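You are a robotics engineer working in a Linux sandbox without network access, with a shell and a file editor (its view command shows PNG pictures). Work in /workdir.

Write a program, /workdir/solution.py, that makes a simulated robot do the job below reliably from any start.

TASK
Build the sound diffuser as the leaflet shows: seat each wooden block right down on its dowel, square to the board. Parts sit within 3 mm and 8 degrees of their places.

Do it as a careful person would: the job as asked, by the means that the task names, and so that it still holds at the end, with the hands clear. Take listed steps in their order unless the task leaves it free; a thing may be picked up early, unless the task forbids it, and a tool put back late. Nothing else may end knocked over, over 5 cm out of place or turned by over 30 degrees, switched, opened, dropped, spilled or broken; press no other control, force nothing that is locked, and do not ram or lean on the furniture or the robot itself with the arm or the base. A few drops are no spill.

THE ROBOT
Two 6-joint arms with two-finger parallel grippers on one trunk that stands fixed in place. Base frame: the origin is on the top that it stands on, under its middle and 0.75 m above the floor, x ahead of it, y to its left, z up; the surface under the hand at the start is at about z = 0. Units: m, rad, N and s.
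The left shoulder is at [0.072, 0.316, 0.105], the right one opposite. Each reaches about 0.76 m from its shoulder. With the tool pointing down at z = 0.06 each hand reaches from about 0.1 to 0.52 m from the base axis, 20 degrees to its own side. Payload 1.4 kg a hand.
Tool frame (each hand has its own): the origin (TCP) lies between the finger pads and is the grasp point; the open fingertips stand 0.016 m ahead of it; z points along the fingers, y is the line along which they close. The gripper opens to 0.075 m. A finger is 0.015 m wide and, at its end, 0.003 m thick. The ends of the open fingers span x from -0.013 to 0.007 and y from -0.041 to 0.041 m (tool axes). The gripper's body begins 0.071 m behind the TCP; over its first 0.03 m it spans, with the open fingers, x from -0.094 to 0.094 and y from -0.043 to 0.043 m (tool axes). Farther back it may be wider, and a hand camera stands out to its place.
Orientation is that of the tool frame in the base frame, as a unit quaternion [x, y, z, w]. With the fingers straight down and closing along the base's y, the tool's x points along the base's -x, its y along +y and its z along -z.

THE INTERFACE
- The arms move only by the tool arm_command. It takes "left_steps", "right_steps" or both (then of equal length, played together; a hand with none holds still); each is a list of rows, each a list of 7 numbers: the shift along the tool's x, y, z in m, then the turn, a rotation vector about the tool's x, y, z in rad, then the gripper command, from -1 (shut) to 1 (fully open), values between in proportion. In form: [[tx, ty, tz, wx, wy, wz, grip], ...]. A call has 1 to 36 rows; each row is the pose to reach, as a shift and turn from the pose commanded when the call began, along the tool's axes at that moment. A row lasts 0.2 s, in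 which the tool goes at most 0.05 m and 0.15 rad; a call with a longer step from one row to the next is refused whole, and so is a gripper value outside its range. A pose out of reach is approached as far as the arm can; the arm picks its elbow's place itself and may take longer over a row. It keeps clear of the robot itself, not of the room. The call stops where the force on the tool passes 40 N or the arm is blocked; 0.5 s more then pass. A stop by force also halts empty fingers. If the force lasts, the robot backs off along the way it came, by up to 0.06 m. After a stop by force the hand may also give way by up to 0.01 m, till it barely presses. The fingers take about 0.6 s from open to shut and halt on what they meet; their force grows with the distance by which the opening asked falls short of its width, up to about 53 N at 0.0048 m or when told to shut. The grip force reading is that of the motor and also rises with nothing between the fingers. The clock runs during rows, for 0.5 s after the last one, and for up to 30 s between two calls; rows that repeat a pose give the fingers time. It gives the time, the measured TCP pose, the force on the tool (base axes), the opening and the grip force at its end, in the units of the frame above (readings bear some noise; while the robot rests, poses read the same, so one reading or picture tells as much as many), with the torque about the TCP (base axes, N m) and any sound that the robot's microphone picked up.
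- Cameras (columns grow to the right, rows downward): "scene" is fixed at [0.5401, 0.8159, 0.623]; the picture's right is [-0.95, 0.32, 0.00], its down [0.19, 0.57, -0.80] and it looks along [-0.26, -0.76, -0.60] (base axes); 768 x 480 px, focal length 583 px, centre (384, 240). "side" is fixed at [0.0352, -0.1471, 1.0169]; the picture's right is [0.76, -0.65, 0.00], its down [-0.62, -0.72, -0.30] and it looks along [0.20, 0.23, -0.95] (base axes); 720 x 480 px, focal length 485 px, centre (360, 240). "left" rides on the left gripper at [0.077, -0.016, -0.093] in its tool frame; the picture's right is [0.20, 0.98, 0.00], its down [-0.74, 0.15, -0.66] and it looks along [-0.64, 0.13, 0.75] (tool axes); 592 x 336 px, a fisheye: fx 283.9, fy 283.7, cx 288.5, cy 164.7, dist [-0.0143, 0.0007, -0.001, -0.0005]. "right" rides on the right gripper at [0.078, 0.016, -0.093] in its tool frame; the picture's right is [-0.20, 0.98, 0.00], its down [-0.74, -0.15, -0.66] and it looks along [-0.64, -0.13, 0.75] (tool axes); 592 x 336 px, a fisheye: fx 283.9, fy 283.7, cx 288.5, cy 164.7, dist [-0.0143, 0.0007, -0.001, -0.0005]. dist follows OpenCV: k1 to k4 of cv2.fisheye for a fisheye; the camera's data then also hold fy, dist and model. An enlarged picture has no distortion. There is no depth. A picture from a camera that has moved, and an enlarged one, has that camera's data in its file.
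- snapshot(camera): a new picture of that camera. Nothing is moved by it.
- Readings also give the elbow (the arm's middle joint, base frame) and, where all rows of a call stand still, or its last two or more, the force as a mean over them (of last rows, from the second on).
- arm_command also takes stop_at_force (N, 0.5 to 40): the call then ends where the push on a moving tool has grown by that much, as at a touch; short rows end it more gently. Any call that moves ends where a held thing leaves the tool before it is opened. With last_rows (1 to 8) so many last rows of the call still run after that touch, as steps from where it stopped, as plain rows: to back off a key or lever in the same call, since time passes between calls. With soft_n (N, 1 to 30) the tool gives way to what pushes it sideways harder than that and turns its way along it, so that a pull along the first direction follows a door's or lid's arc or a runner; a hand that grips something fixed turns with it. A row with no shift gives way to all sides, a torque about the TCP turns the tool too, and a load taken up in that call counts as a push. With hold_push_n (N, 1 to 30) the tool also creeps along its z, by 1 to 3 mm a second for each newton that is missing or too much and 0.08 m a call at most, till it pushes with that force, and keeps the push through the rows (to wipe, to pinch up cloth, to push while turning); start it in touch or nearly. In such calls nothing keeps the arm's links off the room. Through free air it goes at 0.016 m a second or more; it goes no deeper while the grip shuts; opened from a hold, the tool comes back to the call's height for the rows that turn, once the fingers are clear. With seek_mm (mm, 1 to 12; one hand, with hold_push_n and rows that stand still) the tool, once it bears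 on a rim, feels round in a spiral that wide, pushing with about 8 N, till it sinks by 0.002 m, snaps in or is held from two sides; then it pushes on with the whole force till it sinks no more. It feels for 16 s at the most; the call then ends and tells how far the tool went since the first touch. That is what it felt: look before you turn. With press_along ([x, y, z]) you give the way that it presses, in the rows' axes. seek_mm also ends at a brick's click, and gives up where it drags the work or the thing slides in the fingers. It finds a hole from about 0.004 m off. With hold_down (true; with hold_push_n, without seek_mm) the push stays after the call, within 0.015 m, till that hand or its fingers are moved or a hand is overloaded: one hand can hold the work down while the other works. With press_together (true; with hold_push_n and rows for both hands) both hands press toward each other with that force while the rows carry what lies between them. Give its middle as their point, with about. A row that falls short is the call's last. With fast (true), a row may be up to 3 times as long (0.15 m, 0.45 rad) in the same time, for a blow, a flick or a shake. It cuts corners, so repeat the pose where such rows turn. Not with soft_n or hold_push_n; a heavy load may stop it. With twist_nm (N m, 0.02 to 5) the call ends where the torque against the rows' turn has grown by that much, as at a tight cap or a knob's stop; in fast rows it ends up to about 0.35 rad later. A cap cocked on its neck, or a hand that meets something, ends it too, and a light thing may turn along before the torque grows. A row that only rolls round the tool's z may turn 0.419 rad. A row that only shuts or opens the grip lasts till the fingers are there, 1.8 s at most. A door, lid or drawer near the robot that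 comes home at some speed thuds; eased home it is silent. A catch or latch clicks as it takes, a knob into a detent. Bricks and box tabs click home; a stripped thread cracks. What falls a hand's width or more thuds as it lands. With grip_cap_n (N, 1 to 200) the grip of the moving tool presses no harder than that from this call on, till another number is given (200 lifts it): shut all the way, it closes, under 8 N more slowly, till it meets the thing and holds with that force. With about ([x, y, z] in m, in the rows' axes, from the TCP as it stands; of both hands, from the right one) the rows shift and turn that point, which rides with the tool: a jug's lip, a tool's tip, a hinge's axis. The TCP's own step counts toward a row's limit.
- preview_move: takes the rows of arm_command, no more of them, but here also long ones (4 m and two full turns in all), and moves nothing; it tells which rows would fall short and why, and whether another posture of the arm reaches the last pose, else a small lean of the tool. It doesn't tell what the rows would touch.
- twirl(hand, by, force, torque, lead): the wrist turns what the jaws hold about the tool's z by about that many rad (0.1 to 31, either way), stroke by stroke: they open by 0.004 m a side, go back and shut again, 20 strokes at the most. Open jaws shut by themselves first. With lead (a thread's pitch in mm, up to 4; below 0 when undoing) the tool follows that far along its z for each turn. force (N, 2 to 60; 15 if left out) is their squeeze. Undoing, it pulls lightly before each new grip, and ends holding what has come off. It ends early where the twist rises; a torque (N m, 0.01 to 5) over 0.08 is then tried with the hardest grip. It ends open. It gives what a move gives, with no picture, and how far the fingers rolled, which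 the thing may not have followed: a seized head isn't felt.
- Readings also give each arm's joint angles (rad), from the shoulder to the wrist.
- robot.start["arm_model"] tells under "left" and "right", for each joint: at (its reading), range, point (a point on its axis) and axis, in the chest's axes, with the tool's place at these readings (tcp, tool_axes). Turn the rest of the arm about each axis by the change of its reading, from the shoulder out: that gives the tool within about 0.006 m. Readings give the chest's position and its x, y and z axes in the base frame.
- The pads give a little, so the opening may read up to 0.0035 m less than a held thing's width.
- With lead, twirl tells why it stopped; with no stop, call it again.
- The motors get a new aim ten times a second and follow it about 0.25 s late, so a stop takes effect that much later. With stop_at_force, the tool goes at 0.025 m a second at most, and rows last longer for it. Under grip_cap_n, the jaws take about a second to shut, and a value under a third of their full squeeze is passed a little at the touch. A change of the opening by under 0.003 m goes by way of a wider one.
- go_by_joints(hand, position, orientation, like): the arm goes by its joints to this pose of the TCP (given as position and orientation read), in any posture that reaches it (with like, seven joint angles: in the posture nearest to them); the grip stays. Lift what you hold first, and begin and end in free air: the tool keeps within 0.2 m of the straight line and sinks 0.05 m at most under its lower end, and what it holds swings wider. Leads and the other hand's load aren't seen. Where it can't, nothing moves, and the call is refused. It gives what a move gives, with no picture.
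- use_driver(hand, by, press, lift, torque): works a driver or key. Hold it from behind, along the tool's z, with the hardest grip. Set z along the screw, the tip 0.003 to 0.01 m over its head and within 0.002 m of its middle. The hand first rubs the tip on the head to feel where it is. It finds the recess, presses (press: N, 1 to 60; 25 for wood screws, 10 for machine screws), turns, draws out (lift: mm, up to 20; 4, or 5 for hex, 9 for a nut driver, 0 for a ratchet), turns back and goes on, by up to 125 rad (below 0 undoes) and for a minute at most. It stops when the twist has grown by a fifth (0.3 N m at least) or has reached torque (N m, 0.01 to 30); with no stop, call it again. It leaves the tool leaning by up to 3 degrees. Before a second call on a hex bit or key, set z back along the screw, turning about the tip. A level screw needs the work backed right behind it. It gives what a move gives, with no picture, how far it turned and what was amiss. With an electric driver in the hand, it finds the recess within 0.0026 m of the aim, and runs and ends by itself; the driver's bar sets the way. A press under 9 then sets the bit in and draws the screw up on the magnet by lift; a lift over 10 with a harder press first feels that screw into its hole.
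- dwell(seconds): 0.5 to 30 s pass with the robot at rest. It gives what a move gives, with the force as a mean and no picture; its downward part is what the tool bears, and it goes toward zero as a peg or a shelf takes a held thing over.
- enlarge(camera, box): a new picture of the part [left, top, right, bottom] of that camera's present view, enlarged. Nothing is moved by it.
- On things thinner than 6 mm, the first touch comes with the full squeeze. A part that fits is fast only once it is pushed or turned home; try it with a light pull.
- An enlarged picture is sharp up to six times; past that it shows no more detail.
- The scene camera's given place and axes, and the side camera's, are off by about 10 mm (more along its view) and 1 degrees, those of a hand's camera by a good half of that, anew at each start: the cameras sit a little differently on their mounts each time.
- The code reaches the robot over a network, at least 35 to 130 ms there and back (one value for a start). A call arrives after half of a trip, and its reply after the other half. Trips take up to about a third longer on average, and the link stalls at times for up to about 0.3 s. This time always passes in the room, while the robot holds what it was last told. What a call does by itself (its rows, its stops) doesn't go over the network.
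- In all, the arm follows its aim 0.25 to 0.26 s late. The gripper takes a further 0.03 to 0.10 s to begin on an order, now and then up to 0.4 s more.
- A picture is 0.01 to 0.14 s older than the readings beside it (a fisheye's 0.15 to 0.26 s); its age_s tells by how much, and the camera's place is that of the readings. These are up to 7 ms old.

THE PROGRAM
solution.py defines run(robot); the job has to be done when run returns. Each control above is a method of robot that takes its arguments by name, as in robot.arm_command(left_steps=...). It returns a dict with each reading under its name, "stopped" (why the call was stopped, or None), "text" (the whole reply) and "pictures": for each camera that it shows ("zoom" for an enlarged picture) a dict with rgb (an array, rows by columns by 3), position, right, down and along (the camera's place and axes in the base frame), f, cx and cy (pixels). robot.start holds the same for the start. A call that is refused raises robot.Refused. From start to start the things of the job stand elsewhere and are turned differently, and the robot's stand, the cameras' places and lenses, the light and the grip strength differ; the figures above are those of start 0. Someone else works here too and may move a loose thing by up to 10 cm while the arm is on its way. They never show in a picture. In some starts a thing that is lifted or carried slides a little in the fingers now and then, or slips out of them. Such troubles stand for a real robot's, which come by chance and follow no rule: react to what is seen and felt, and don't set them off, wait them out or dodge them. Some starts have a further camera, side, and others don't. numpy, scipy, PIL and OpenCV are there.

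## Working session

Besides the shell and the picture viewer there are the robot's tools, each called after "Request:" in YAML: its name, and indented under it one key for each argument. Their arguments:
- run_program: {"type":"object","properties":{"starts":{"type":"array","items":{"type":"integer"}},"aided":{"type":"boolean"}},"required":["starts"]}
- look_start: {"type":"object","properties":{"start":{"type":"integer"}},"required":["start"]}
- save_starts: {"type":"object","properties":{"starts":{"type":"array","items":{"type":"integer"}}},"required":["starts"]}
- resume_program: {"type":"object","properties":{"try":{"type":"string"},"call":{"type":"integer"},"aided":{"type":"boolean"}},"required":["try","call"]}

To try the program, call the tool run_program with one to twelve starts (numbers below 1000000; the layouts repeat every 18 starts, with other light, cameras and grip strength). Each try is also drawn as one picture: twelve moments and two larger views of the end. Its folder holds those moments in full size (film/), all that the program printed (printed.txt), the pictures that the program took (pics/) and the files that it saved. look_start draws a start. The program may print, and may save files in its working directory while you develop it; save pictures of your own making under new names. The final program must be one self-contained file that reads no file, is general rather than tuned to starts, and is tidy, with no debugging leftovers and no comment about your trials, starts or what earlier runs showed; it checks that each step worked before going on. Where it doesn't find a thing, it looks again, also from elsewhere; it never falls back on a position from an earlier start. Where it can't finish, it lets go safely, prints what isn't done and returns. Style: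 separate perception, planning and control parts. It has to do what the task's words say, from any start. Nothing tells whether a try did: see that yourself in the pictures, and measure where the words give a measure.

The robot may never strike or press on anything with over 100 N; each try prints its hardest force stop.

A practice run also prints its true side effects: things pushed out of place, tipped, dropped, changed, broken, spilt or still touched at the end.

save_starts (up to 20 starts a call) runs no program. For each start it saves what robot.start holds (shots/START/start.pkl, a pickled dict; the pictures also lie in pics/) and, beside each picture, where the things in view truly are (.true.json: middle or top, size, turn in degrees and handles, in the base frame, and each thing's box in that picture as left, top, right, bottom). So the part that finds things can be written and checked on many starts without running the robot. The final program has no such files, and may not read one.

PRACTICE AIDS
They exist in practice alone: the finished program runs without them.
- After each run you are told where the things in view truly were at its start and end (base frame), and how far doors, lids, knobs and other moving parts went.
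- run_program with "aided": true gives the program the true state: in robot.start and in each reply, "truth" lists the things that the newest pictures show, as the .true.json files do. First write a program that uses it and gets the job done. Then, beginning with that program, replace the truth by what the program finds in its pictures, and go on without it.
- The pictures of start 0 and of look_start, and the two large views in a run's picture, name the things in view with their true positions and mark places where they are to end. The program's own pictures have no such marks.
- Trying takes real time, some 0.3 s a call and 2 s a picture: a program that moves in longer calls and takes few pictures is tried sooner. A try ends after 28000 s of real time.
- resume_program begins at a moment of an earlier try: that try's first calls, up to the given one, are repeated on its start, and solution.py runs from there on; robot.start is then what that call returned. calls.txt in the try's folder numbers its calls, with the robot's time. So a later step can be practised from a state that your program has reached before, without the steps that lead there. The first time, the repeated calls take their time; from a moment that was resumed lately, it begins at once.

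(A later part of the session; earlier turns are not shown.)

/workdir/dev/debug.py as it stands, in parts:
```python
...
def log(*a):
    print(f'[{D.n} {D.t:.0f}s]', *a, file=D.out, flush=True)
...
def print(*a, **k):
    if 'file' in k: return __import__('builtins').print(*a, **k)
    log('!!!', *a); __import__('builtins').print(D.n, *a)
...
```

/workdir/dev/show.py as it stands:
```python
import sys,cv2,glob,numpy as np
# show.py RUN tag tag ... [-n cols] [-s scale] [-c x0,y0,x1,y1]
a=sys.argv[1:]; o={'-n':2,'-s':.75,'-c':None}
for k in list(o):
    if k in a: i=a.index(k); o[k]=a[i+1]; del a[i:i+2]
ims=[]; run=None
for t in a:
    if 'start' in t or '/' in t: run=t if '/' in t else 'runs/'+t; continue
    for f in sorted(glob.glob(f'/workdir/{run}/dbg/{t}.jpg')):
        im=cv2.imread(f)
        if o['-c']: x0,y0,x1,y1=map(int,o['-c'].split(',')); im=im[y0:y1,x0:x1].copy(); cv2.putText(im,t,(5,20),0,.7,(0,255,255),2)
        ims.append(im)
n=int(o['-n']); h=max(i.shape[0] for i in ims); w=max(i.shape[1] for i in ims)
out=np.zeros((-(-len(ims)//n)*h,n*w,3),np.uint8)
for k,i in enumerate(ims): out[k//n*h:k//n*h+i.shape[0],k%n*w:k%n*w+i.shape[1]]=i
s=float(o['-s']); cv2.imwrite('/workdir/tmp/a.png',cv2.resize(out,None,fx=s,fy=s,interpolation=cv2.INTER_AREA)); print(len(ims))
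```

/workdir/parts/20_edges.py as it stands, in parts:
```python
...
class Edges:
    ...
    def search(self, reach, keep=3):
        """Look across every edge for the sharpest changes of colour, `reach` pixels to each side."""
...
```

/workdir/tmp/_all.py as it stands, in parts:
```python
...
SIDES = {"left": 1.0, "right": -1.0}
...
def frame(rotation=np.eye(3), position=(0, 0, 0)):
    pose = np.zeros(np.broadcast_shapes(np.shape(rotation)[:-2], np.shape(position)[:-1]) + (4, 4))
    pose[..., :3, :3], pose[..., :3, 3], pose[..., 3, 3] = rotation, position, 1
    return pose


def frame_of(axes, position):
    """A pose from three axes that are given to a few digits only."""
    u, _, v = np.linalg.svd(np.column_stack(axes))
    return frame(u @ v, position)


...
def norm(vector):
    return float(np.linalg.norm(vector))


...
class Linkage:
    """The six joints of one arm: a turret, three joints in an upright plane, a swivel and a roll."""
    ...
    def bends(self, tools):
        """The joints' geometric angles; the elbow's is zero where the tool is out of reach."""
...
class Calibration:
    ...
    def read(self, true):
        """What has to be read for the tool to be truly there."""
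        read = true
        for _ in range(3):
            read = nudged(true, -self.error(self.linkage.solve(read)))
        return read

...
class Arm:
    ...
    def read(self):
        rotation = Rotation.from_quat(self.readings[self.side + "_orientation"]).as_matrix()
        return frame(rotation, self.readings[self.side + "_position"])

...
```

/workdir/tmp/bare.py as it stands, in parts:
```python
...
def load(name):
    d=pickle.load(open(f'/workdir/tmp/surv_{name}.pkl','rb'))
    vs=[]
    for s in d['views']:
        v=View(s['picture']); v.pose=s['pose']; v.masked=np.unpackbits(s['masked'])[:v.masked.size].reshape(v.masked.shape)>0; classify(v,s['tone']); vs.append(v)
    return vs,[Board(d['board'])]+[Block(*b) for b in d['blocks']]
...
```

Request:
run_program:
  starts: [32,30,34,36,37,31]
  aided: true

```text
start 32: the program ran to its end; ended at 2052 s after 1053 calls; force stops 0; side effects: none; picture: runs/014_start32/film.png
truly, at the start (base frame, m): short wooden block middle [0.17, -0.216, 0.015], turned 89.0 degrees; short wooden block middle [0.175, 0.266, 0.015], turned -76.0 degrees; short wooden block middle [0.243, 0.267, 0.015], turned -96.0 degrees; medium wooden block middle [0.294, -0.102, 0.028], turned -114.0 degrees; medium wooden block middle [0.334, 0.431, 0.028], turned -58.0 degrees; medium wooden block middle [0.297, -0.191, 0.028], turned -21.0 degrees; long wooden block middle [0.227, -0.089, 0.04], turned 71.0 degrees; long wooden block middle [0.473, 0.235, 0.04], turned -87.0 degrees; long wooden block middle [0.405, -0.074, 0.04], turned -119.0 degrees; long wooden block middle [0.337, 0.263, 0.04], turned -115.0 degrees; longest wooden block middle [0.476, 0.3, 0.053], turned -66.0 degrees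; longest wooden block middle [0.396, 0.363, 0.053], turned -73.0 degrees; longest wooden block middle [0.472, -0.1, 0.053], turned 90.0 degrees; body sleeve middle [0.45, -0.295, 0.032], turned -90.0 degrees; head grille middle [0.41, -0.385, 0.035], turned -90.0 degrees; trim ring middle [0.31, -0.295, 0.005], turned -90.0 degrees
truly, at the end (base frame, m): short wooden block middle [0.308, 0.142, 0.033], turned 179.0 degrees; short wooden block middle [0.349, 0.059, 0.033], turned -90.0 degrees; short wooden block middle [0.391, 0.101, 0.033], turned -180.0 degrees; medium wooden block middle [0.432, 0.101, 0.046], turned -90.0 degrees; medium wooden block middle [0.349, 0.142, 0.046], turned 89.0 degrees; medium wooden block middle [0.308, 0.018, 0.046], turned -90.0 degrees; long wooden block middle [0.391, 0.059, 0.058], turned 90.0 degrees; long wooden block middle [0.432, 0.142, 0.058], turned -90.0 degrees; long wooden block middle [0.35, 0.018, 0.058], turned 0.0 degrees; long wooden block middle [0.308, 0.101, 0.058], turned -1.0 degrees; longest wooden block middle [0.476, 0.3, 0.053], turned -66.0 degrees; longest wooden block middle [0.383, 0.32, 0.02], turned -74.0 degrees; longest wooden block middle [0.472, -0.1, 0.053], turned 90.0 degrees; transformer can middle [0.28, -0.385, 0.015], turned -90.0 degrees; trim ring middle [0.31, -0.295, 0.005], turned -90.0 degrees; microphone chassis on its stand middle [0.38, -0.52, 0.056], turned -90.0 degrees
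89 the right hand did not get to the short block: out of reach
125 the left hand did not get to the short block: out of reach
143 injected drop
211 injected drop
238 the left arm was stopped on its way: out of reach
733 injected drop
940 injected drop
1050 injected drop
1053 Not done: no longest block in row 1, column 3; no longest block in row 2, column 4; no longest block in row 3, column 2.

start 30: the program ran to its end; ended at 2409 s after 1180 calls; force stops 0; side effects: df longest was dropped, not set down; df long was dropped, not set down; picture: runs/014_start30/film.png
truly, at the start (base frame, m): short wooden block middle [0.1, -0.086, 0.015], turned 93.0 degrees; short wooden block middle [0.193, 0.324, 0.015], turned -63.0 degrees; short wooden block middle [0.168, 0.143, 0.015], turned -45.0 degrees; medium wooden block middle [0.351, -0.075, 0.028], turned -90.0 degrees; medium wooden block middle [0.334, 0.305, 0.028], turned 96.0 degrees; medium wooden block middle [0.453, -0.188, 0.028], turned -49.0 degrees; long wooden block middle [0.171, 0.0, 0.04], turned -92.0 degrees; long wooden block middle [0.41, 0.28, 0.04], turned -121.0 degrees; long wooden block middle [0.323, -0.204, 0.04], turned 15.0 degrees; long wooden block middle [0.335, 0.234, 0.04], turned -67.0 degrees; longest wooden block middle [0.569, 0.285, 0.053], turned -51.0 degrees; longest wooden block middle [0.399, 0.388, 0.053], turned 140.0 degrees; longest wooden block middle [0.428, -0.089, 0.053], turned 60.0 degrees; body sleeve middle [0.45, -0.295, 0.032], turned -90.0 degrees; head grille middle [0.41, -0.385, 0.035], turned -90.0 degrees; trim ring middle [0.31, -0.295, 0.005], turned -90.0 degrees
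truly, at the end (base frame, m): short wooden block middle [0.349, 0.059, 0.033], turned 89.0 degrees; short wooden block middle [0.391, 0.101, 0.033], turned 0.0 degrees; short wooden block middle [0.308, 0.142, 0.033], turned -90.0 degrees; medium wooden block middle [0.432, 0.101, 0.046], turned -90.0 degrees; medium wooden block middle [0.349, 0.142, 0.046], turned 0.0 degrees; medium wooden block middle [0.308, 0.018, 0.046], turned -2.0 degrees; long wooden block middle [0.432, 0.142, 0.058], turned -90.0 degrees; long wooden block middle [0.349, 0.018, 0.058], turned 0.0 degrees; long wooden block middle [0.308, 0.101, 0.058], turned 90.0 degrees; long wooden block middle [0.391, 0.059, 0.058], turned -90.0 degrees; longest wooden block middle [0.349, 0.101, 0.071], turned 179.0 degrees; longest wooden block middle [0.432, 0.059, 0.071], turned 90.0 degrees; longest wooden block middle [0.391, 0.018, 0.071], turned 0.0 degrees; transformer can middle [0.28, -0.385, 0.015], turned -90.0 degrees; microphone chassis on its stand middle [0.38, -0.52, 0.056], turned -90.0 degrees; trim ring middle [0.31, -0.295, 0.005], turned -90.0 degrees
114 injected drop
177 injected drop
279 the medium block did not get down to the table
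283 the medium block left the left hand
421 injected drop
446 the long block left the left hand
710 injected drop
880 injected drop
1025 the longest block left the left hand
1054 the longest block left the left hand
1180 All thirteen blocks are seated.

start 34: the program ran to its end; ended at 1263 s after 658 calls; force stops 0; side effects: none; picture: runs/014_start34/film.png
truly, at the start (base frame, m): short wooden block middle [0.252, -0.205, 0.015], turned -65.0 degrees; short wooden block middle [0.17, 0.212, 0.015], turned -67.0 degrees; short wooden block middle [0.244, 0.303, 0.015], turned -105.0 degrees; medium wooden block middle [0.358, -0.102, 0.028], turned -110.0 degrees; medium wooden block middle [0.317, 0.382, 0.028], turned 149.0 degrees; medium wooden block middle [0.434, -0.165, 0.028], turned 170.0 degrees; long wooden block middle [0.168, 0.012, 0.04], turned 102.0 degrees; long wooden block middle [0.404, 0.261, 0.04], turned -111.0 degrees; long wooden block middle [0.259, -0.122, 0.04], turned -100.0 degrees; long wooden block middle [0.32, 0.26, 0.04], turned -62.0 degrees; longest wooden block middle [0.482, 0.256, 0.053], turned 53.0 degrees; longest wooden block middle [0.467, 0.329, 0.053], turned -66.0 degrees; longest wooden block middle [0.428, -0.075, 0.053], turned -100.0 degrees; body sleeve middle [0.45, -0.295, 0.032], turned -90.0 degrees; head grille middle [0.41, -0.385, 0.035], turned -90.0 degrees; trim ring middle [0.31, -0.295, 0.005], turned -90.0 degrees
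truly, at the end (base frame, m): short wooden block middle [0.349, 0.059, 0.033], turned -90.0 degrees; short wooden block middle [0.308, 0.142, 0.033], turned -90.0 degrees; short wooden block middle [0.391, 0.101, 0.033], turned 0.0 degrees; medium wooden block middle [0.432, 0.101, 0.046], turned -90.0 degrees; medium wooden block middle [0.349, 0.142, 0.046], turned 0.0 degrees; medium wooden block middle [0.308, 0.018, 0.046], turned 90.0 degrees; long wooden block middle [0.391, 0.059, 0.058], turned 180.0 degrees; long wooden block middle [0.349, 0.018, 0.058], turned -91.0 degrees; long wooden block middle [0.308, 0.101, 0.058], turned 90.0 degrees; long wooden block middle [0.432, 0.142, 0.058], turned -180.0 degrees; longest wooden block middle [0.35, 0.101, 0.071], turned -90.0 degrees; longest wooden block middle [0.432, 0.059, 0.071], turned -90.0 degrees; longest wooden block middle [0.391, 0.018, 0.071], turned -180.0 degrees; transformer can middle [0.28, -0.385, 0.015], turned -90.0 degrees; microphone chassis on its stand middle [0.38, -0.52, 0.056], turned -90.0 degrees; trim ring middle [0.31, -0.295, 0.005], turned -90.0 degrees
0 side camera hidden
124 injected drop
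190 injected drop
217 the medium block did not get down to the table
223 the medium block left the left hand
332 injected drop
401 injected drop
427 the long block left the right hand
533 the longest block left the left hand
658 All thirteen blocks are seated.

start 36: the program ran to its end; ended at 1948 s after 1007 calls; force stops 0; side effects: none; picture: runs/014_start36/film.png
truly, at the start (base frame, m): short wooden block middle [0.13, -0.08, 0.015], turned 28.0 degrees; short wooden block middle [0.15, 0.382, 0.015], turned -58.0 degrees; short wooden block middle [0.231, 0.303, 0.015], turned -74.0 degrees; medium wooden block middle [0.285, 0.007, 0.028], turned -66.0 degrees; medium wooden block middle [0.231, 0.416, 0.028], turned -122.0 degrees; medium wooden block middle [0.338, -0.084, 0.028], turned -79.0 degrees; long wooden block middle [0.158, 0.217, 0.04], turned -13.0 degrees; long wooden block middle [0.45, 0.333, 0.04], turned -109.0 degrees; long wooden block middle [0.272, -0.085, 0.04], turned -51.0 degrees; long wooden block middle [0.356, 0.326, 0.04], turned -102.0 degrees; longest wooden block middle [0.524, 0.417, 0.053], turned -109.0 degrees; longest wooden block middle [0.456, 0.438, 0.053], turned -109.0 degrees; longest wooden block middle [0.401, 0.017, 0.053], turned -98.0 degrees; head grille middle [0.41, -0.285, 0.035], turned -90.0 degrees; body sleeve middle [0.45, -0.195, 0.032], turned -90.0 degrees; transformer can middle [0.28, -0.285, 0.015], turned -90.0 degrees
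truly, at the end (base frame, m): short wooden block middle [0.391, 0.201, 0.033], turned -90.0 degrees; short wooden block middle [0.308, 0.242, 0.033], turned -90.0 degrees; short wooden block middle [0.349, 0.159, 0.033], turned -90.0 degrees; medium wooden block middle [0.432, 0.201, 0.046], turned 0.0 degrees; medium wooden block middle [0.349, 0.242, 0.046], turned -90.0 degrees; medium wooden block middle [0.308, 0.118, 0.046], turned 0.0 degrees; long wooden block middle [0.391, 0.159, 0.058], turned 90.0 degrees; long wooden block middle [0.432, 0.242, 0.058], turned -91.0 degrees; long wooden block middle [0.349, 0.118, 0.058], turned -89.0 degrees; long wooden block middle [0.308, 0.201, 0.058], turned -90.0 degrees; longest wooden block middle [0.349, 0.201, 0.071], turned -90.0 degrees; longest wooden block middle [0.432, 0.159, 0.071], turned -180.0 degrees; longest wooden block middle [0.391, 0.118, 0.071], turned -90.0 degrees; transformer can middle [0.28, -0.285, 0.015], turned -90.0 degrees; microphone chassis on its stand middle [0.38, -0.42, 0.056], turned -90.0 degrees; head grille middle [0.41, -0.285, 0.035], turned -90.0 degrees
0 side camera hidden
112 the left hand did not get to the short block: out of reach
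119 the left hand did not get to the short block: out of reach
126 the left hand did not get to the short block: out of reach
134 the left hand did not get to the short block: out of reach
141 the left hand did not get to the short block: out of reach
178 injected drop
269 the long block left the left hand
466 injected drop
548 the medium block left the left hand
645 injected drop
718 injected drop
865 injected drop
1007 All thirteen blocks are seated.

start 37: the program ran to its end; ended at 2103 s after 1069 calls; force stops 0; side effects: none; picture: runs/014_start37/film.png
truly, at the start (base frame, m): short wooden block middle [0.208, -0.322, 0.015], turned -128.0 degrees; short wooden block middle [0.209, 0.255, 0.015], turned -115.0 degrees; short wooden block middle [0.189, 0.085, 0.015], turned -117.0 degrees; medium wooden block middle [0.293, -0.161, 0.028], turned -59.0 degrees; medium wooden block middle [0.333, 0.246, 0.028], turned 90.0 degrees; medium wooden block middle [0.387, -0.241, 0.028], turned -116.0 degrees; long wooden block middle [0.223, -0.159, 0.04], turned -105.0 degrees; long wooden block middle [0.458, 0.128, 0.04], turned -124.0 degrees; long wooden block middle [0.363, -0.325, 0.04], turned -31.0 degrees; long wooden block middle [0.324, 0.184, 0.04], turned -95.0 degrees; longest wooden block middle [0.529, 0.191, 0.053], turned -103.0 degrees; longest wooden block middle [0.421, 0.242, 0.053], turned -85.0 degrees; longest wooden block middle [0.458, -0.161, 0.053], turned -34.0 degrees; body sleeve middle [0.45, -0.395, 0.032], turned -90.0 degrees; trim ring middle [0.31, -0.395, 0.005], turned -90.0 degrees; head grille middle [0.41, -0.485, 0.035], turned -90.0 degrees
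truly, at the end (base frame, m): short wooden block middle [0.307, 0.042, 0.033], turned 90.0 degrees; short wooden block middle [0.39, 0.001, 0.033], turned 1.0 degrees; short wooden block middle [0.349, -0.041, 0.033], turned -180.0 degrees; medium wooden block middle [0.307, -0.082, 0.046], turned 90.0 degrees; medium wooden block middle [0.349, 0.042, 0.046], turned 2.0 degrees; medium wooden block middle [0.432, 0.001, 0.046], turned -90.0 degrees; long wooden block middle [0.307, 0.001, 0.058], turned -90.0 degrees; long wooden block middle [0.432, 0.042, 0.058], turned 180.0 degrees; long wooden block middle [0.391, -0.041, 0.058], turned -89.0 degrees; long wooden block middle [0.349, -0.082, 0.058], turned -90.0 degrees; longest wooden block middle [0.349, 0.001, 0.071], turned -90.0 degrees; longest wooden block middle [0.432, -0.041, 0.071], turned 0.0 degrees; longest wooden block middle [0.39, -0.082, 0.071], turned 1.0 degrees; transformer can middle [0.28, -0.485, 0.015], turned -90.0 degrees; trim ring middle [0.31, -0.395, 0.005], turned -90.0 degrees; red tape gun middle [0.164, 0.654, 0.029], turned 10.0 degrees
121 injected drop
221 injected drop
426 injected drop
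576 injected drop
766 injected drop
1069 All thirteen blocks are seated.

start 31: the program ran to its end; ended at 2391 s after 1177 calls; force stops 0; side effects: none; picture: runs/014_start31/film.png
truly, at the start (base frame, m): short wooden block middle [0.071, -0.161, 0.015], turned 160.0 degrees; short wooden block middle [0.063, 0.145, 0.015], turned -89.0 degrees; short wooden block middle [0.156, 0.113, 0.015], turned -121.0 degrees; medium wooden block middle [0.277, -0.121, 0.028], turned -118.0 degrees; medium wooden block middle [0.263, 0.248, 0.028], turned -86.0 degrees; medium wooden block middle [0.388, -0.193, 0.028], turned -82.0 degrees; long wooden block middle [0.156, -0.143, 0.04], turned 15.0 degrees; long wooden block middle [0.347, 0.206, 0.04], turned -90.0 degrees; long wooden block middle [0.259, -0.252, 0.04], turned -15.0 degrees; long wooden block middle [0.268, 0.186, 0.04], turned -89.0 degrees; longest wooden block middle [0.435, 0.256, 0.053], turned -93.0 degrees; longest wooden block middle [0.305, 0.337, 0.053], turned 177.0 degrees; longest wooden block middle [0.394, -0.129, 0.053], turned -74.0 degrees; body sleeve middle [0.4, -0.345, 0.032], turned -90.0 degrees; head grille middle [0.36, -0.435, 0.035], turned -90.0 degrees; trim ring middle [0.26, -0.345, 0.005], turned -90.0 degrees
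truly, at the end (base frame, m): short wooden block middle [0.341, 0.051, 0.033], turned -91.0 degrees; short wooden block middle [0.258, 0.092, 0.033], turned 180.0 degrees; short wooden block middle [0.299, 0.009, 0.033], turned 180.0 degrees; medium wooden block middle [0.382, 0.051, 0.046], turned 0.0 degrees; medium wooden block middle [0.299, 0.092, 0.046], turned -180.0 degrees; medium wooden block middle [0.258, -0.032, 0.046], turned -179.0 degrees; long wooden block middle [0.382, 0.092, 0.058], turned 0.0 degrees; long wooden block middle [0.299, -0.032, 0.058], turned 90.0 degrees; long wooden block middle [0.341, 0.009, 0.058], turned -90.0 degrees; long wooden block middle [0.258, 0.051, 0.058], turned 90.0 degrees; longest wooden block middle [0.299, 0.051, 0.071], turned -90.0 degrees; longest wooden block middle [0.341, -0.032, 0.071], turned 0.0 degrees; longest wooden block middle [0.382, 0.009, 0.071], turned -90.0 degrees; transformer can middle [0.23, -0.435, 0.015], turned -90.0 degrees; trim ring middle [0.26, -0.345, 0.005], turned -90.0 degrees; head grille middle [0.36, -0.435, 0.035], turned -90.0 degrees
63 the left hand did not get to the short block: out of reach
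98 the left hand did not get to the short block: out of reach
129 the right hand did not get to the short block: out of reach
142 the left hand did not get to the short block: out of reach
161 injected drop
433 injected drop
514 the medium block did not get down to the table
524 the medium block did not get down to the table
606 injected drop
687 injected drop
1022 injected drop
1177 All thirteen blocks are seated.
```

```bash
cd /workdir; f() { grep -v "load \|look \|--- seat\|truth" runs/$1/log.txt | awk -F'[][ ]' -v a=$2 -v b=$3 '$2>=a && $2<=b' | sed 's/np.float64//g; s/(the readings.*//; s/; the command.*//' | cut -c1-190; }; f 014_start32 200 740
```

```text
[211 408s] @@@ DROPPED medium from [349.2 387.  179.9] tilt 14
[211 408s] !!! injected drop
[223 424s] find_fallen medium 5 views 1s (array([482.2, 503.4,  27.6]), [-0.77, -0.55, -0.32], 'rests', np.False_, [(0.15), -0.0, (0.16), (0.24), -0.0], [0.0, 0.0, 0.0, 0.0, 0.0])
[223 424s] === TAKE left medium [503.3 518.6  36.4] [-43.9 -31.9  40.1] tilt 97 FALLEN z [-0.77, -0.55, -0.32] goal z [0.5, 0.87, 0.0] to [220. 270.] strain 3.0 heading -120
[228 435s] === TAKE left medium [505.9 525.7  25.9] [-44.5 -35.   36.7] tilt 90 FALLEN z [-0.78, -0.61, -0.16] goal z [0.5, 0.87, 0.0] to [220. 270.] strain 3.7 heading -120
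[236 442s] === TAKE left medium [470.  490.4  -0. ] [-0.   0.  38.9] tilt 10  to (2, 0) strain 0.1 heading -0
[237 442s]    preview left hand would fall short: row 4, 5, 6, 7, 8, 9, 10, 11, 12, 13, 14, 15, 16, 17, 18, 19, 20, 21, 22, 23 (row 4: joint 4 at its end (1 is at the shoulder); short by 0.0
[238 444s] !!! the left arm was stopped on its way: out of reach
[238 444s] === TAKE left medium [470.  490.4  -0. ] [-0.   0.  38.9] tilt 10  to (2, 0) strain 0.3 heading -0
[255 483s] === TAKE left medium [484.6 501.4   0. ] [ 0.   0.  38.2] tilt 10  to (2, 0) strain 1.7 heading -0
[272 521s] === TAKE left medium [482.1 506.9  -0. ] [-0.   0.  37.8] tilt 18  to (2, 0) strain 2.5 heading -0
[285 547s] === TAKE left medium [484.5 501.5   0. ] [ 0.   0.  38.5] tilt 10  to (2, 0) strain 1.7 heading -0
[302 585s] === TAKE left medium [481.4 507.6  -0. ] [ 0.  0. 41.] tilt 10  to (2, 0) strain 2.1 heading -0
[318 619s] === TAKE left medium [481.4 507.6   0. ] [-0. -0. 41.] tilt 10  to (2, 0) strain 2.1 heading -0
[334 653s] === TAKE left medium [481.4 507.6   0. ] [ 0.  0. 41.] tilt 10  to (2, 0) strain 2.1 heading -0
[349 680s] === TAKE left medium [481.7 506.6   0. ] [ 0.   0.  39.1] tilt 10  to (2, 0) strain 2.5 heading -0
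[365 710s] === TAKE left medium [481.7 506.6   0. ] [-0.  -0.  39.1] tilt 10  to (2, 0) strain 2.5 heading -0
[381 741s] === TAKE left medium [481.7 506.6   0. ] [ 0.   0.  39.1] tilt 10  to (2, 0) strain 2.5 heading -0
[397 771s] === TAKE left medium [481.7 506.6   0. ] [-0.  -0.  39.1] tilt 10  to (2, 0) strain 2.5 heading -0
[413 802s] === TAKE left medium [481.7 506.6   0. ] [ 0.   0.  39.1] tilt 10  to (2, 0) strain 2.5 heading -0
[429 832s] === TAKE left medium [481.7 506.6   0. ] [-0.  -0.  39.1] tilt 10  to (2, 0) strain 2.5 heading -0
[433 841s] === TAKE left medium [ 303.8 -112.3    0. ] [-0.   0.  -5.9] tilt 18  to (2, 0) strain 0.0 heading -0
[451 878s] find_fallen medium 5 views 0s None
[462 899s] find_fallen medium 8 views 0s None
[478 934s] find_fallen medium 5 views 2s None
[493 976s] find_fallen medium 8 views 4s None
[493 976s] SWEEP ['medium']
[495 976s] === TAKE left medium [474.2 498.9  -0. ] [ 0.  -0.  40.6] tilt 10  to (2, 0) strain 0.9 heading -0
[511 1010s] === TAKE left medium [482.1 506.7   0. ] [ 0.   0.  39.6] tilt 10  to (2, 0) strain 2.4 heading -0
[527 1040s] === TAKE left medium [482.1 506.7   0. ] [ 0.   0.  39.6] tilt 10  to (2, 0) strain 2.4 heading -0
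[543 1070s] === TAKE left medium [482.1 506.7   0. ] [ 0.   0.  39.6] tilt 10  to (2, 0) strain 2.4 heading -0
[559 1100s] === TAKE left medium [482.1 506.7   0. ] [ 0.   0.  39.6] tilt 10  to (2, 0) strain 2.4 heading -0
[572 1125s] === TAKE left medium [482.1 506.7   0. ] [ 0.   0.  39.6] tilt 10  to (2, 0) strain 2.4 heading -0
[588 1155s] === TAKE left medium [482.1 506.7   0. ] [ 0.   0.  39.6] tilt 10  to (2, 0) strain 2.4 heading -0
[604 1185s] === TAKE left medium [482.1 506.7   0. ] [ 0.   0.  39.6] tilt 10  to (2, 0) strain 2.4 heading -0
[621 1222s] find_fallen medium 5 views 2s (array([486.6, 509.9,  20. ]), [-0.79, -0.62, 0.0], 'rests', True, [(0.51), -0.0, (0.65), (0.4), (0.46)], [0.84, 0.0, 0.0, 0.0, 0.0])
[621 1222s] === TAKE left medium [508.3 526.9  20. ] [-44.9 -35.6  37.5] tilt 82 FALLEN z [-0.79, -0.62, 0.0] goal z [0.5, 0.87, 0.0] to [220. 270.] strain 5.0 heading -120
[642 1266s] === TAKE left medium [207.9 245.   20. ] [28.8 49.5 23.5] tilt 52 FALLEN z [0.51, 0.86, -0.0] goal z [0.0, 0.0, 1.0] to [260. 250.] strain 0.0 heading 30
[665 1310s] === TAKE left medium [264.2 250.9  -0. ] [-0.  -0.  29.9] tilt 18  to (2, 0) strain 0.0 heading -0
[688 1342s] --- SEATED medium@(2, 0) [ 0.3 -0.1 -0.1] [ 0.4 -0.  -0.4]
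[688 1342s] === TAKE right medium [ 292.  -177.5    0. ] [  0.    0.  -20.8] tilt 18  to (3, 3) strain 0.0 heading -0
[716 1386s] --- SEATED medium@(3, 3) [-0.1  0.1  0.1] [0.4 0.1 0. ]
[716 1386s] === TAKE left long [334.2 277.3   0. ] [  0.    0.  -25.2] tilt 18  to (0, 0) strain 0.0 heading -90
[733 1416s] @@@ DROPPED long from [347.  241.9 120. ] tilt 0
[733 1416s] !!! injected drop
```

```bash
cd /workdir && grep -v "load \|--- seat" runs/014_start32/log.txt | awk -F'[][ ]' '$2>=211 && $2<=256' | grep -v "find_f\|TAKE" | cut -c1-150; python3 dev/show.py 014_start32 f223_2 227 231 235 241 244 -n 3 -s .42
```

```text
[211 408s]    truth medium wooden block [487. 495.  20.] yaw -51.0 tilt 90
[211 408s] @@@ DROPPED medium from [349.2 387.  179.9] tilt 14
[211 408s] !!! injected drop
[217 415s] look l ok moved [ 0.1  0.3  0.2  0.1  0.  -0. ]  lost:['medium']
[220 419s] look l ok moved [-0.1  0.8  0.4  0.1 -0.   0.1]  lost:['medium']
[223 424s] look l ok moved [-0.1 -0.5  0.5 -0.  -0.  -0. ]  lost:['medium']
[226 432s] look l ok moved [-0.1 -0.5 -0.3  0.  -0.  -0.1]  
[228 435s] look l ok moved [-0.2 -0.2  0.4  0.  -0.   0. ]  
[231 438s] look l ok moved [-0.1 -0.   0.1  0.  -0.   0. ]  
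[233 441s] look l UNLOCATED moved [ 0.1  0.2 -0.2 -0.   0.  -0. ]  lost:['medium']
[237 442s]    preview left hand would fall short: row 4, 5, 6, 7, 8, 9, 10, 11, 12, 13, 14, 15, 16, 17, 18, 19, 20, 21, 22, 23 (row 4: joint 4 at its 
[238 444s] !!! the left arm was stopped on its way: out of reach
[241 450s] look l ok moved [ 1.4  1.6 -0.8  0.1 -0.1  0.1]  lost:['medium']
[247 462s] look l ok moved [-0.5 -0.4  0.6 -0.1  0.1 -0. ]  lost:['medium']
[251 472s] look l ok moved [-0.2  0.1 -0.1  0.1  0.1  0. ]  lost:['medium']
[255 483s] look l ok moved [ 0.1 -0.8 -0.   0.  -0.  -0.1]  
3
```

View /workdir/tmp/a.png

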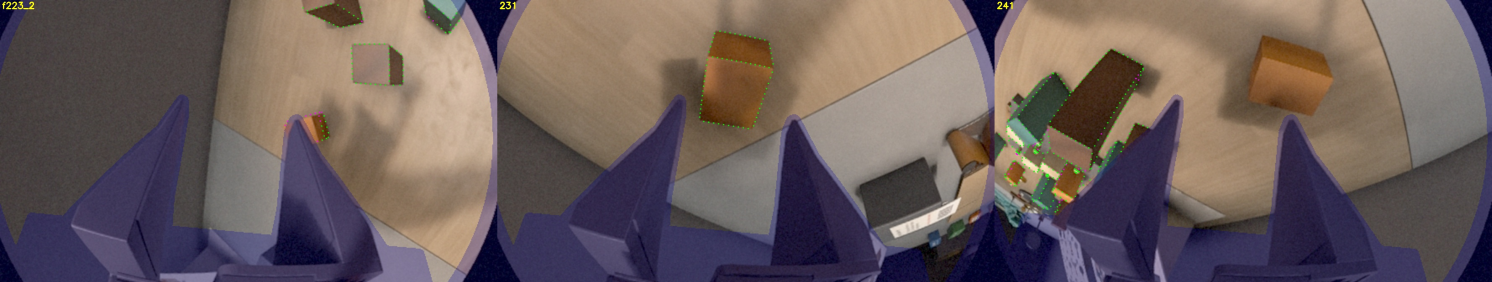

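```bash
cd /workdir && cat > tmp/oor.py <<'E'
import sys; sys.path.insert(0,'/workdir/dev')
from lib import *
for run in sys.argv[1:]:
    start,rec=pickle.load(open(f'runs/{run}/rec.pkl','rb'))
    L={s:Linkage(start['arm_model'][s],frame_of(start['chest axes'],start['chest position'])) for s in SIDES}
    for n,(name,k,r) in enumerate(rec):
        if name=='arm_command' and ('out of reach' in r['text'] or r['stopped']):
            s='left' if 'left_steps' in k else 'right'
            T=frame(Rotation.from_quat(r[s+'_orientation']).as_matrix(),r[s+'_position'])
            t=[l for l in r['text'].split('\n') if 'reach' in l or 'stopped' in l]
            print(run[4:],n+1,s[0],T[:3,3],L[s].bends(T).round(2),len(k[s+'_steps']),t[0][:200].split('; the comm')[0])
E
python3 tmp/oor.py 014_start32 014_start36 014_start31 014_start30 014_start34
```

```text
start32 89 r [0.167 0.268 0.051] [1.33 0.88 0.7  0.96 0.29 0.39] 5 right hand out of reach, approached as far as the arm can: row 3 (row 3: the arm would meet the other arm; short by 0.01 m and 0.0 rad)
start32 125 l [ 0.162 -0.227  0.05 ] [-1.38  0.77  0.85  1.   -0.06 -0.27] 5 left hand out of reach, approached as far as the arm can: row 3 (row 3: the arm would meet the other arm; short by 0.006 m and 0.0 rad)
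start32 169 l [0.303 0.135 0.055] [-0.76 -0.2   2.12  0.7   0.43  0.58] 15 stopped in row 15 (left hand): the force on the tool changed by as much as was asked
start32 234 l [0.51  0.51  0.067] [0.43 1.04 0.25 1.65 0.05 0.14] 5 left hand out of reach, approached as far as the arm can: row 1 (row 1: joint 4 at its end (1 is at the shoulder); short by 0.011 m and 0.0 rad)
start32 238 l [0.51  0.49  0.099] [0.39 0.95 0.28 1.67 0.07 0.18] 21 left hand out of reach, approached as far as the arm can: row 4 (row 4: joint 4 at its end (1 is at the shoulder); short by 0.026 m and 0.035 rad)
start36 112 l [0.149 0.393 0.04 ] [ 1.39 -0.21  2.23  1.36 -0.25  0.76] 5 left hand out of reach, approached as far as the arm can: row 3 (row 3: the arm would meet the robot's body; short by 0.009 m and 0.0 rad)
start36 119 l [0.15  0.389 0.036] [ 1.25 -0.37  2.29  1.32 -0.14  0.91] 5 left hand out of reach, approached as far as the arm can: row 3 (row 3: the arm would meet the robot's body; short by 0.005 m and 0.0 rad)
start36 126 l [0.153 0.368 0.061] [-0.07 -0.39  2.25  1.49  0.25 -0.88] 4 left hand out of reach, approached as far as the arm can: row 2 (row 2: the arm would meet the robot's body; short by 0.009 m and 0.0 rad)
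start36 134 l [0.146 0.398 0.041] [ 1.49 -0.02  2.17  1.4  -0.33  0.62] 5 left hand out of reach, approached as far as the arm can: row 3 (row 3: the arm would meet the robot's body; short by 0.012 m and 0.0 rad)
start36 141 l [0.154 0.366 0.062] [-0.08 -0.39  2.25  1.49  0.25 -0.87] 4 left hand out of reach, approached as far as the arm can: row 2 (row 2: the arm would meet the robot's body; short by 0.01 m and 0.0 rad)
start36 269 l [0.324 0.4   0.191] [ 0.4  -0.07  1.38  1.52  0.07  0.51] 15 stopped in row 3 (left hand): the held thing left the tool
start36 548 l [0.326 0.333 0.074] [0.24 0.02 1.76 1.31 0.06 1.09] 14 stopped in row 14 (left hand): the held thing left the tool
start31 63 l [0.081 0.152 0.054] [-1.23 -0.38  2.17  1.5  -0.42 -1.87] 5 left hand out of reach, approached as far as the arm can: row 1 (row 1: the arm would meet the robot's body; short by 0.008 m and 0.0 rad)
start31 98 l [0.064 0.145 0.038] [-1.27 -0.41  2.26  1.29  0.01  1.35] 5 left hand out of reach, approached as far as the arm can: row 3 (row 3: the arm would meet the robot's body; short by 0.008 m and 0.0 rad)
start31 129 r [0.071 0.132 0.08 ] [ 1.52  0.69  0.81  1.65 -0.18 -1.47] 5 right hand out of reach, approached as far as the arm can: row 1 (row 1: the arm would meet the other arm; short by 0.004 m and 0.0 rad)
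start31 130 l [0.184 0.456 0.254] [ 0.9  -0.51  1.49  1.57  0.    0.01] 5 left hand out of reach, approached as far as the arm can: row 1 (row 1: the arm would meet the other arm; short by 0.009 m and 0.0 rad)
start31 131 r [0.071 0.132 0.08 ] [ 1.52  0.69  0.81  1.65 -0.18 -1.47] 5 right hand out of reach, approached as far as the arm can: row 1 (row 1: the arm would meet the other arm; short by 0.012 m and 0.0 rad)
start31 142 l [0.075 0.151 0.052] [-1.41 -0.44  2.2   1.43 -0.31 -1.67] 5 left hand out of reach, approached as far as the arm can: row 1 (row 1: the arm would meet the robot's body; short by 0.004 m and 0.0 rad)
start31 291 l [0.185 0.421 0.037] [ 0.98 -0.37  2.23  1.28  0.05  1.69] 6 stopped in row 6 (left hand): the force on the tool changed by as much as was asked
start31 514 l [0.217 0.265 0.06 ] [-1.2   0.3   2.22  1.44  0.79 -0.52] 6 stopped in row 5 (left hand): the force on the tool changed by as much as was asked
start31 524 l [0.256 0.27  0.053] [ 0.79  0.09  2.41  1.1  -0.97  1.13] 6 stopped in row 5 (left hand): the force on the tool changed by as much as was asked
start31 532 l [0.251 0.437 0.052] [ 1.38 -0.27  2.68  0.45 -1.    1.96] 6 stopped in row 4 (left hand): the force on the tool changed by as much as was asked
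start31 1122 l [0.242 0.238 0.08 ] [-0.84 -0.17  2.04  1.59  0.81  2.05] 5 left hand out of reach, approached as far as the arm can: row 3 (row 3: joint 6 at its end (1 is at the shoulder); short by 0.007 m and 0.0 rad)
start30 279 l [0.256 0.224 0.056] [-0.92 -0.37  2.31  1.05  0.95  1.29] 7 stopped in row 6 (left hand): the force on the tool changed by as much as was asked
start30 283 l [0.272 0.199 0.146] [-0.32 -0.41  1.85  1.24 -0.21 -0.14] 25 stopped in row 25 (left hand): the held thing left the tool
start30 880 l [0.516 0.326 0.234] [0.   0.67 0.25 1.77 0.29 0.58] 10 left hand out of reach, approached as far as the arm can: row 3 (row 3: joint 4 at its end (1 is at the shoulder); short by 0.016 m and 0.052 rad)
start30 1025 l [ 0.191 -0.005  0.129] [-1.17  0.13  1.42  1.31  0.03  0.07] 6 stopped in row 6 (left hand): the held thing left the tool
start30 1054 l [0.314 0.032 0.25 ] [-0.89 -0.06  1.28  1.2   0.26  0.4 ] 15 stopped in row 13 (left hand): the held thing left the tool
start34 217 l [0.205 0.274 0.052] [ 0.74  0.28  2.18  1.47 -0.62  0.61] 7 stopped in row 4 (left hand): the force on the tool changed by as much as was asked
start34 223 l [0.199 0.319 0.069] [-0.78  0.2   2.15  1.56  0.59 -0.56] 23 stopped in row 23 (left hand): the held thing left the tool
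start34 241 l [0.193 0.287 0.092] [-0.42 -0.37  2.03  1.77  0.48  2.05] 5 left hand out of reach, approached as far as the arm can: row 2 (row 2: joint 4, 6 at its end (1 is at the shoulder); short by 0.008 m and 0.0 rad)
start34 427 r [ 0.339 -0.171  0.062] [0.26 0.18 1.65 1.38 0.57 1.75] 6 stopped in row 6 (right hand): the held thing left the tool
start34 533 l [0.481 0.254 0.238] [-0.05  0.26  0.91  1.38 -0.27 -0.51] 12 stopped in row 10 (left hand): the held thing left the tool
```

```bash
cd /workdir && f() { grep -v "\-\-- seat" runs/$1/log.txt | awk -F'[][ ]' -v a=$2 -v b=$3 '$2>=a && $2<=b' | sed 's/np.float64//g; s/stopped in.*//; s/; the command.*//; s/moved \[[^]]*\]//' | grep -v "look . ok *$" | cut -c1-175; echo; }; f 014_start30 255 284; f 014_start30 436 460;  f 014_start30 1050 1075; f 014_start34 205 224
```

```text
[261 469s] === TAKE left medium [239.  282.7  20. ] [ 0.3 57.3 31.4] tilt 52 FALLEN z [0.0, 1.0, -0.0] goal z [0.0, 0.0, 1.0] to [260. 230.] strain 0.0 heading 30
[271 484s]    load True 56 1.00 change [-0.1  0.5 -0.1 -0.2 -0.  -0. ] vs plan [-0.1  0.5  0.2 -0.3 -0.1  0.2]
[271 484s] look l UNLOCATED  medium [239.  282.3  20. ] [ 0.1 57.3 -1.3] 
[276 496s]    load False 56 0.50 change [0. 0. 0. 0. 0. 0.] vs plan [-0.1  0.5  0.2 -0.3 -0.1  0.2]
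[276 496s] look l ok  medium [258.2 229.1  25.9] [ 0.6  0.4 30.2] 
[279 503s]    cmd l 7 [ 7.6 -0.2  3.9 -0.2  0.9  0.1] {'stop_at_force': 15} F [-0.8  2.6  2. ] w 39.0 
[279 503s] !!! the medium block did not get down to the table
[281 504s]    load True 58 1.00 change [ 4.7 -0.1  5.2 -0.1 -0.3  0.2] vs plan [ 4.6  0.4  5.3 -0.4 -0.4  0.4]
[281 504s] look l ok  medium [265.5 234.2  23.2] [-1.4 -1.3 30.1] 
[283 512s]    truth medium wooden block [156.  43.  20.] yaw -172.0 tilt 90
[283 512s]    cmd l 25 [-77.9 -30.4 -39.5  56.   19.1  42.6] {} F [1.4 1.1 1.2] w 0.0 
[283 512s] !!! the medium block left the left hand

[439 824s] look l ok   lost:['longest']
[441 827s] look l ok   lost:['longest']
[443 830s] look l ok   lost:['longest']
[445 832s]    load True 74 1.00 change [ 0.4 -0.   0.1  0.1 -0.   0.1] vs plan [ 0.1 -0.   0.4  0.5  0.1  0.1]
[445 832s] look l ok  long [468.5 286.   19.9] [ -5.8 -57.   13.6] lost:['longest']
[446 834s] !!! the long block left the left hand
[447 836s]    truth long wooden block [472. 242.  20.] yaw -60.0 tilt 90
[457 856s] look l ok   lost:['long']

[1051 2151s]    load True 65 0.89 change [ 0.1 -0.2 -0.2  0.2  0.  -0.2] vs plan [ 0.5 -0.2 -1.   0.5 -0.1 -0.2]
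[1051 2151s] look l ok  longest [180.6  -8.3   0.1] [ 0.2  0.1 29. ] 
[1054 2156s]    truth longest wooden block [180. -30.  20.] yaw 8.0 tilt 90
[1054 2156s]    cmd l 15 [ -76.9  184.6 -157.1  -25.4  -28.9  -50.9] {} F [ 1.5 -1.   3. ] w 0.0 
[1054 2156s] !!! the longest block left the left hand
[1061 2167s] look l ok   lost:['short', 'longest']
[1064 2173s] look l ok   lost:['longest']
[1067 2178s] look l ok   lost:['longest']
[1067 2178s] find_fallen longest 5 views 4s None
[1073 2196s] look r ok   lost:['longest']

[209 415s]    load False 0  change [0. 0. 0. 0. 0. 0.] vs plan [-0.1 -0.  -0.5  0.1 -0.  -0.3]
[209 415s] look l ok  medium [288.1 230.5  55. ] [  0.    0.  -16.8] 
[212 423s]    truth medium wooden block [316. 301. 188.] yaw -135.0 tilt 167
[214 434s]    truth medium wooden block [192. 256.  42.] yaw -2.0 tilt 91
[215 434s]    load True 60 1.00 change [-0.1 -0.   0.1 -0.  -0.   0.2] vs plan [-0.3 -0.  -0.4  0.1 -0.  -0.1]
[215 434s] look l ok  medium [180.2 298.5  43.8] [ -1.4 -57.3 -35.3] 
[217 438s]    cmd l 7 [-7.9 -1.2  4.7  0.3 -0.4  0. ] {'stop_at_force': 15} F [ 0.6  2.1 -0.8] w 39.4 
[217 438s] !!! the medium block did not get down to the table
[219 440s]    load True 60 0.78 change [-0.4  0.1 -0.3  0.  -0.   0.1] vs plan [-0.6  0.  -0.7  0.1 -0.   0. ]
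[219 440s] look l ok  medium [180.3 297.4  51.4] [ -0.6 -57.3  -5.9] 
[221 446s]    truth medium wooden block [305. 377. 206.] yaw -64.0 tilt 172
[222 451s]    truth medium wooden block [257. 320. 109.] yaw -117.0 tilt 137
[223 457s]    truth medium wooden block [194. 334.  20.] yaw 178.0 tilt 90
[223 457s]    cmd l 23 [ 44.7 -40.9  63.  -17.6  32.4  64.1] {} F [ 0.   0.7 -0.7] w 0.0 
[223 457s] !!! the medium block left the left hand
grep: warning: stray \ before -
grep: warning: stray \ before -
grep: warning: stray \ before -
grep: warning: stray \ before -
```

```bash
cd /workdir && python3 - <<'E'
import glob,re,numpy as np
for f in sorted(glob.glob('runs/0[01][9034]_*/log.txt')):
    L=open(f).read().split('\n'); out=[]; takes=0; kind=''
    for l in L:
        if '=== TAKE' in l: kind=l.split()[5]+('F' if 'FALLEN' in l else '')
        m=re.search(r'^\[(\d+) .*load (\w+) .*change \[([^\]]*)\]',l)
        if m:
            v=np.array(m[3].split(),float)
            if np.linalg.norm(v[:3])>2.2: out.append(f'{m[1]}:{kind}{v[[0,2,4]].tolist()}')
        if 'left the' in l and '!!!' in l: out.append(l.split()[0][1:]+':'+kind+' OUT')
        takes+='SEATED' in l
    print(f[5:-8],takes,*out)
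E
```

```text
009_start18 0
009_start20 0
009_start22 0
009_start23 0
009_start25 0
009_start26 13 55:short[1.6, -1.6, 0.9]
009_start27 0
009_start28 13
009_start29 0
009_start31 13
009_start33 12 90:short[1.8, 3.5, 2.7] 357:longest[1.0, 2.4, -0.2]
009_start35 0
010_start18 13 56:short[0.9, 3.0, 2.2] 266:long[1.7, -1.5, 1.8] 363:longest[0.6, -3.3, 7.9] 376:longest[3.5, -3.6, 2.3]
010_start20 13 292:longest[2.3, -0.2, 3.8] 310:longest[2.3, -0.5, 3.9] 363:longest[2.5, 2.5, 1.5]
010_start22 13
010_start23 0
010_start25 13
010_start27 13 99:short[1.6, 3.4, -0.2] 168:medium[1.6, 3.2, 0.4] 241:long[4.6, 7.4, 3.5]
010_start29 13 343:longest[2.2, -2.2, 1.5] 363:longest[2.9, -2.3, 1.8] 377:longest[4.7, -3.5, 4.4] 380:longest[2.2, -2.5, 0.5] 387:longest[1.8, -1.2, 3.3] 392:longest[-2.2, 2.3, -0.5] 395:longest[3.8, -3.3, 4.9] 398:longest[-4.8, 5.1, -0.9]
010_start35 13 121:short[1.6, -3.4, -0.4] 124:short[-0.9, 2.6, 1.8] 148:medium OUT
013_start23 13
013_start24 13
013_start30 15 116:short[2.8, 7.1, 1.4] 178:shortF[-0.1, 2.7, 5.2] 534:long@(1,F[2.0, 5.0, 3.0] 587:long[3.0, 4.6, 2.0] 913:longest[0.9, 2.3, -0.0] 992:longest[3.4, 3.3, 1.0]
013_start32 12
014_start30 13 69:short[1.8, 9.3, 0.8] 281:mediumF[4.7, 5.2, -0.3] 283:mediumF OUT 378:mediumF[5.7, 4.3, 8.8] 446:longF OUT 1025:longest OUT 1054:longest OUT
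014_start31 13 263:shortF[-4.0, 1.3, -6.8] 327:shortF[-1.4, 3.6, -0.4] 333:shortF[-3.7, 3.0, 1.2]
014_start32 10
014_start34 13 223:mediumF OUT 427:longF OUT 458:longF[-3.1, -1.4, 6.3] 533:longest OUT 610:longest[1.4, 2.8, 0.0] 639:longest[2.3, 2.4, 1.1]
014_start36 13 239:long[1.4, 3.6, 0.9] 269:long OUT 528:long[1.9, 3.1, 1.7] 548:mediumF OUT 940:longest[3.2, 5.9, 1.0]
014_start37 14 70:short[0.2, 2.7, -0.0] 474:longF[1.9, 2.2, -0.2] 479:longF[-4.4, 3.3, 1.5] 941:longest[3.2, 4.3, 0.2] 1033:longest[2.4, 4.6, 0.0]
```

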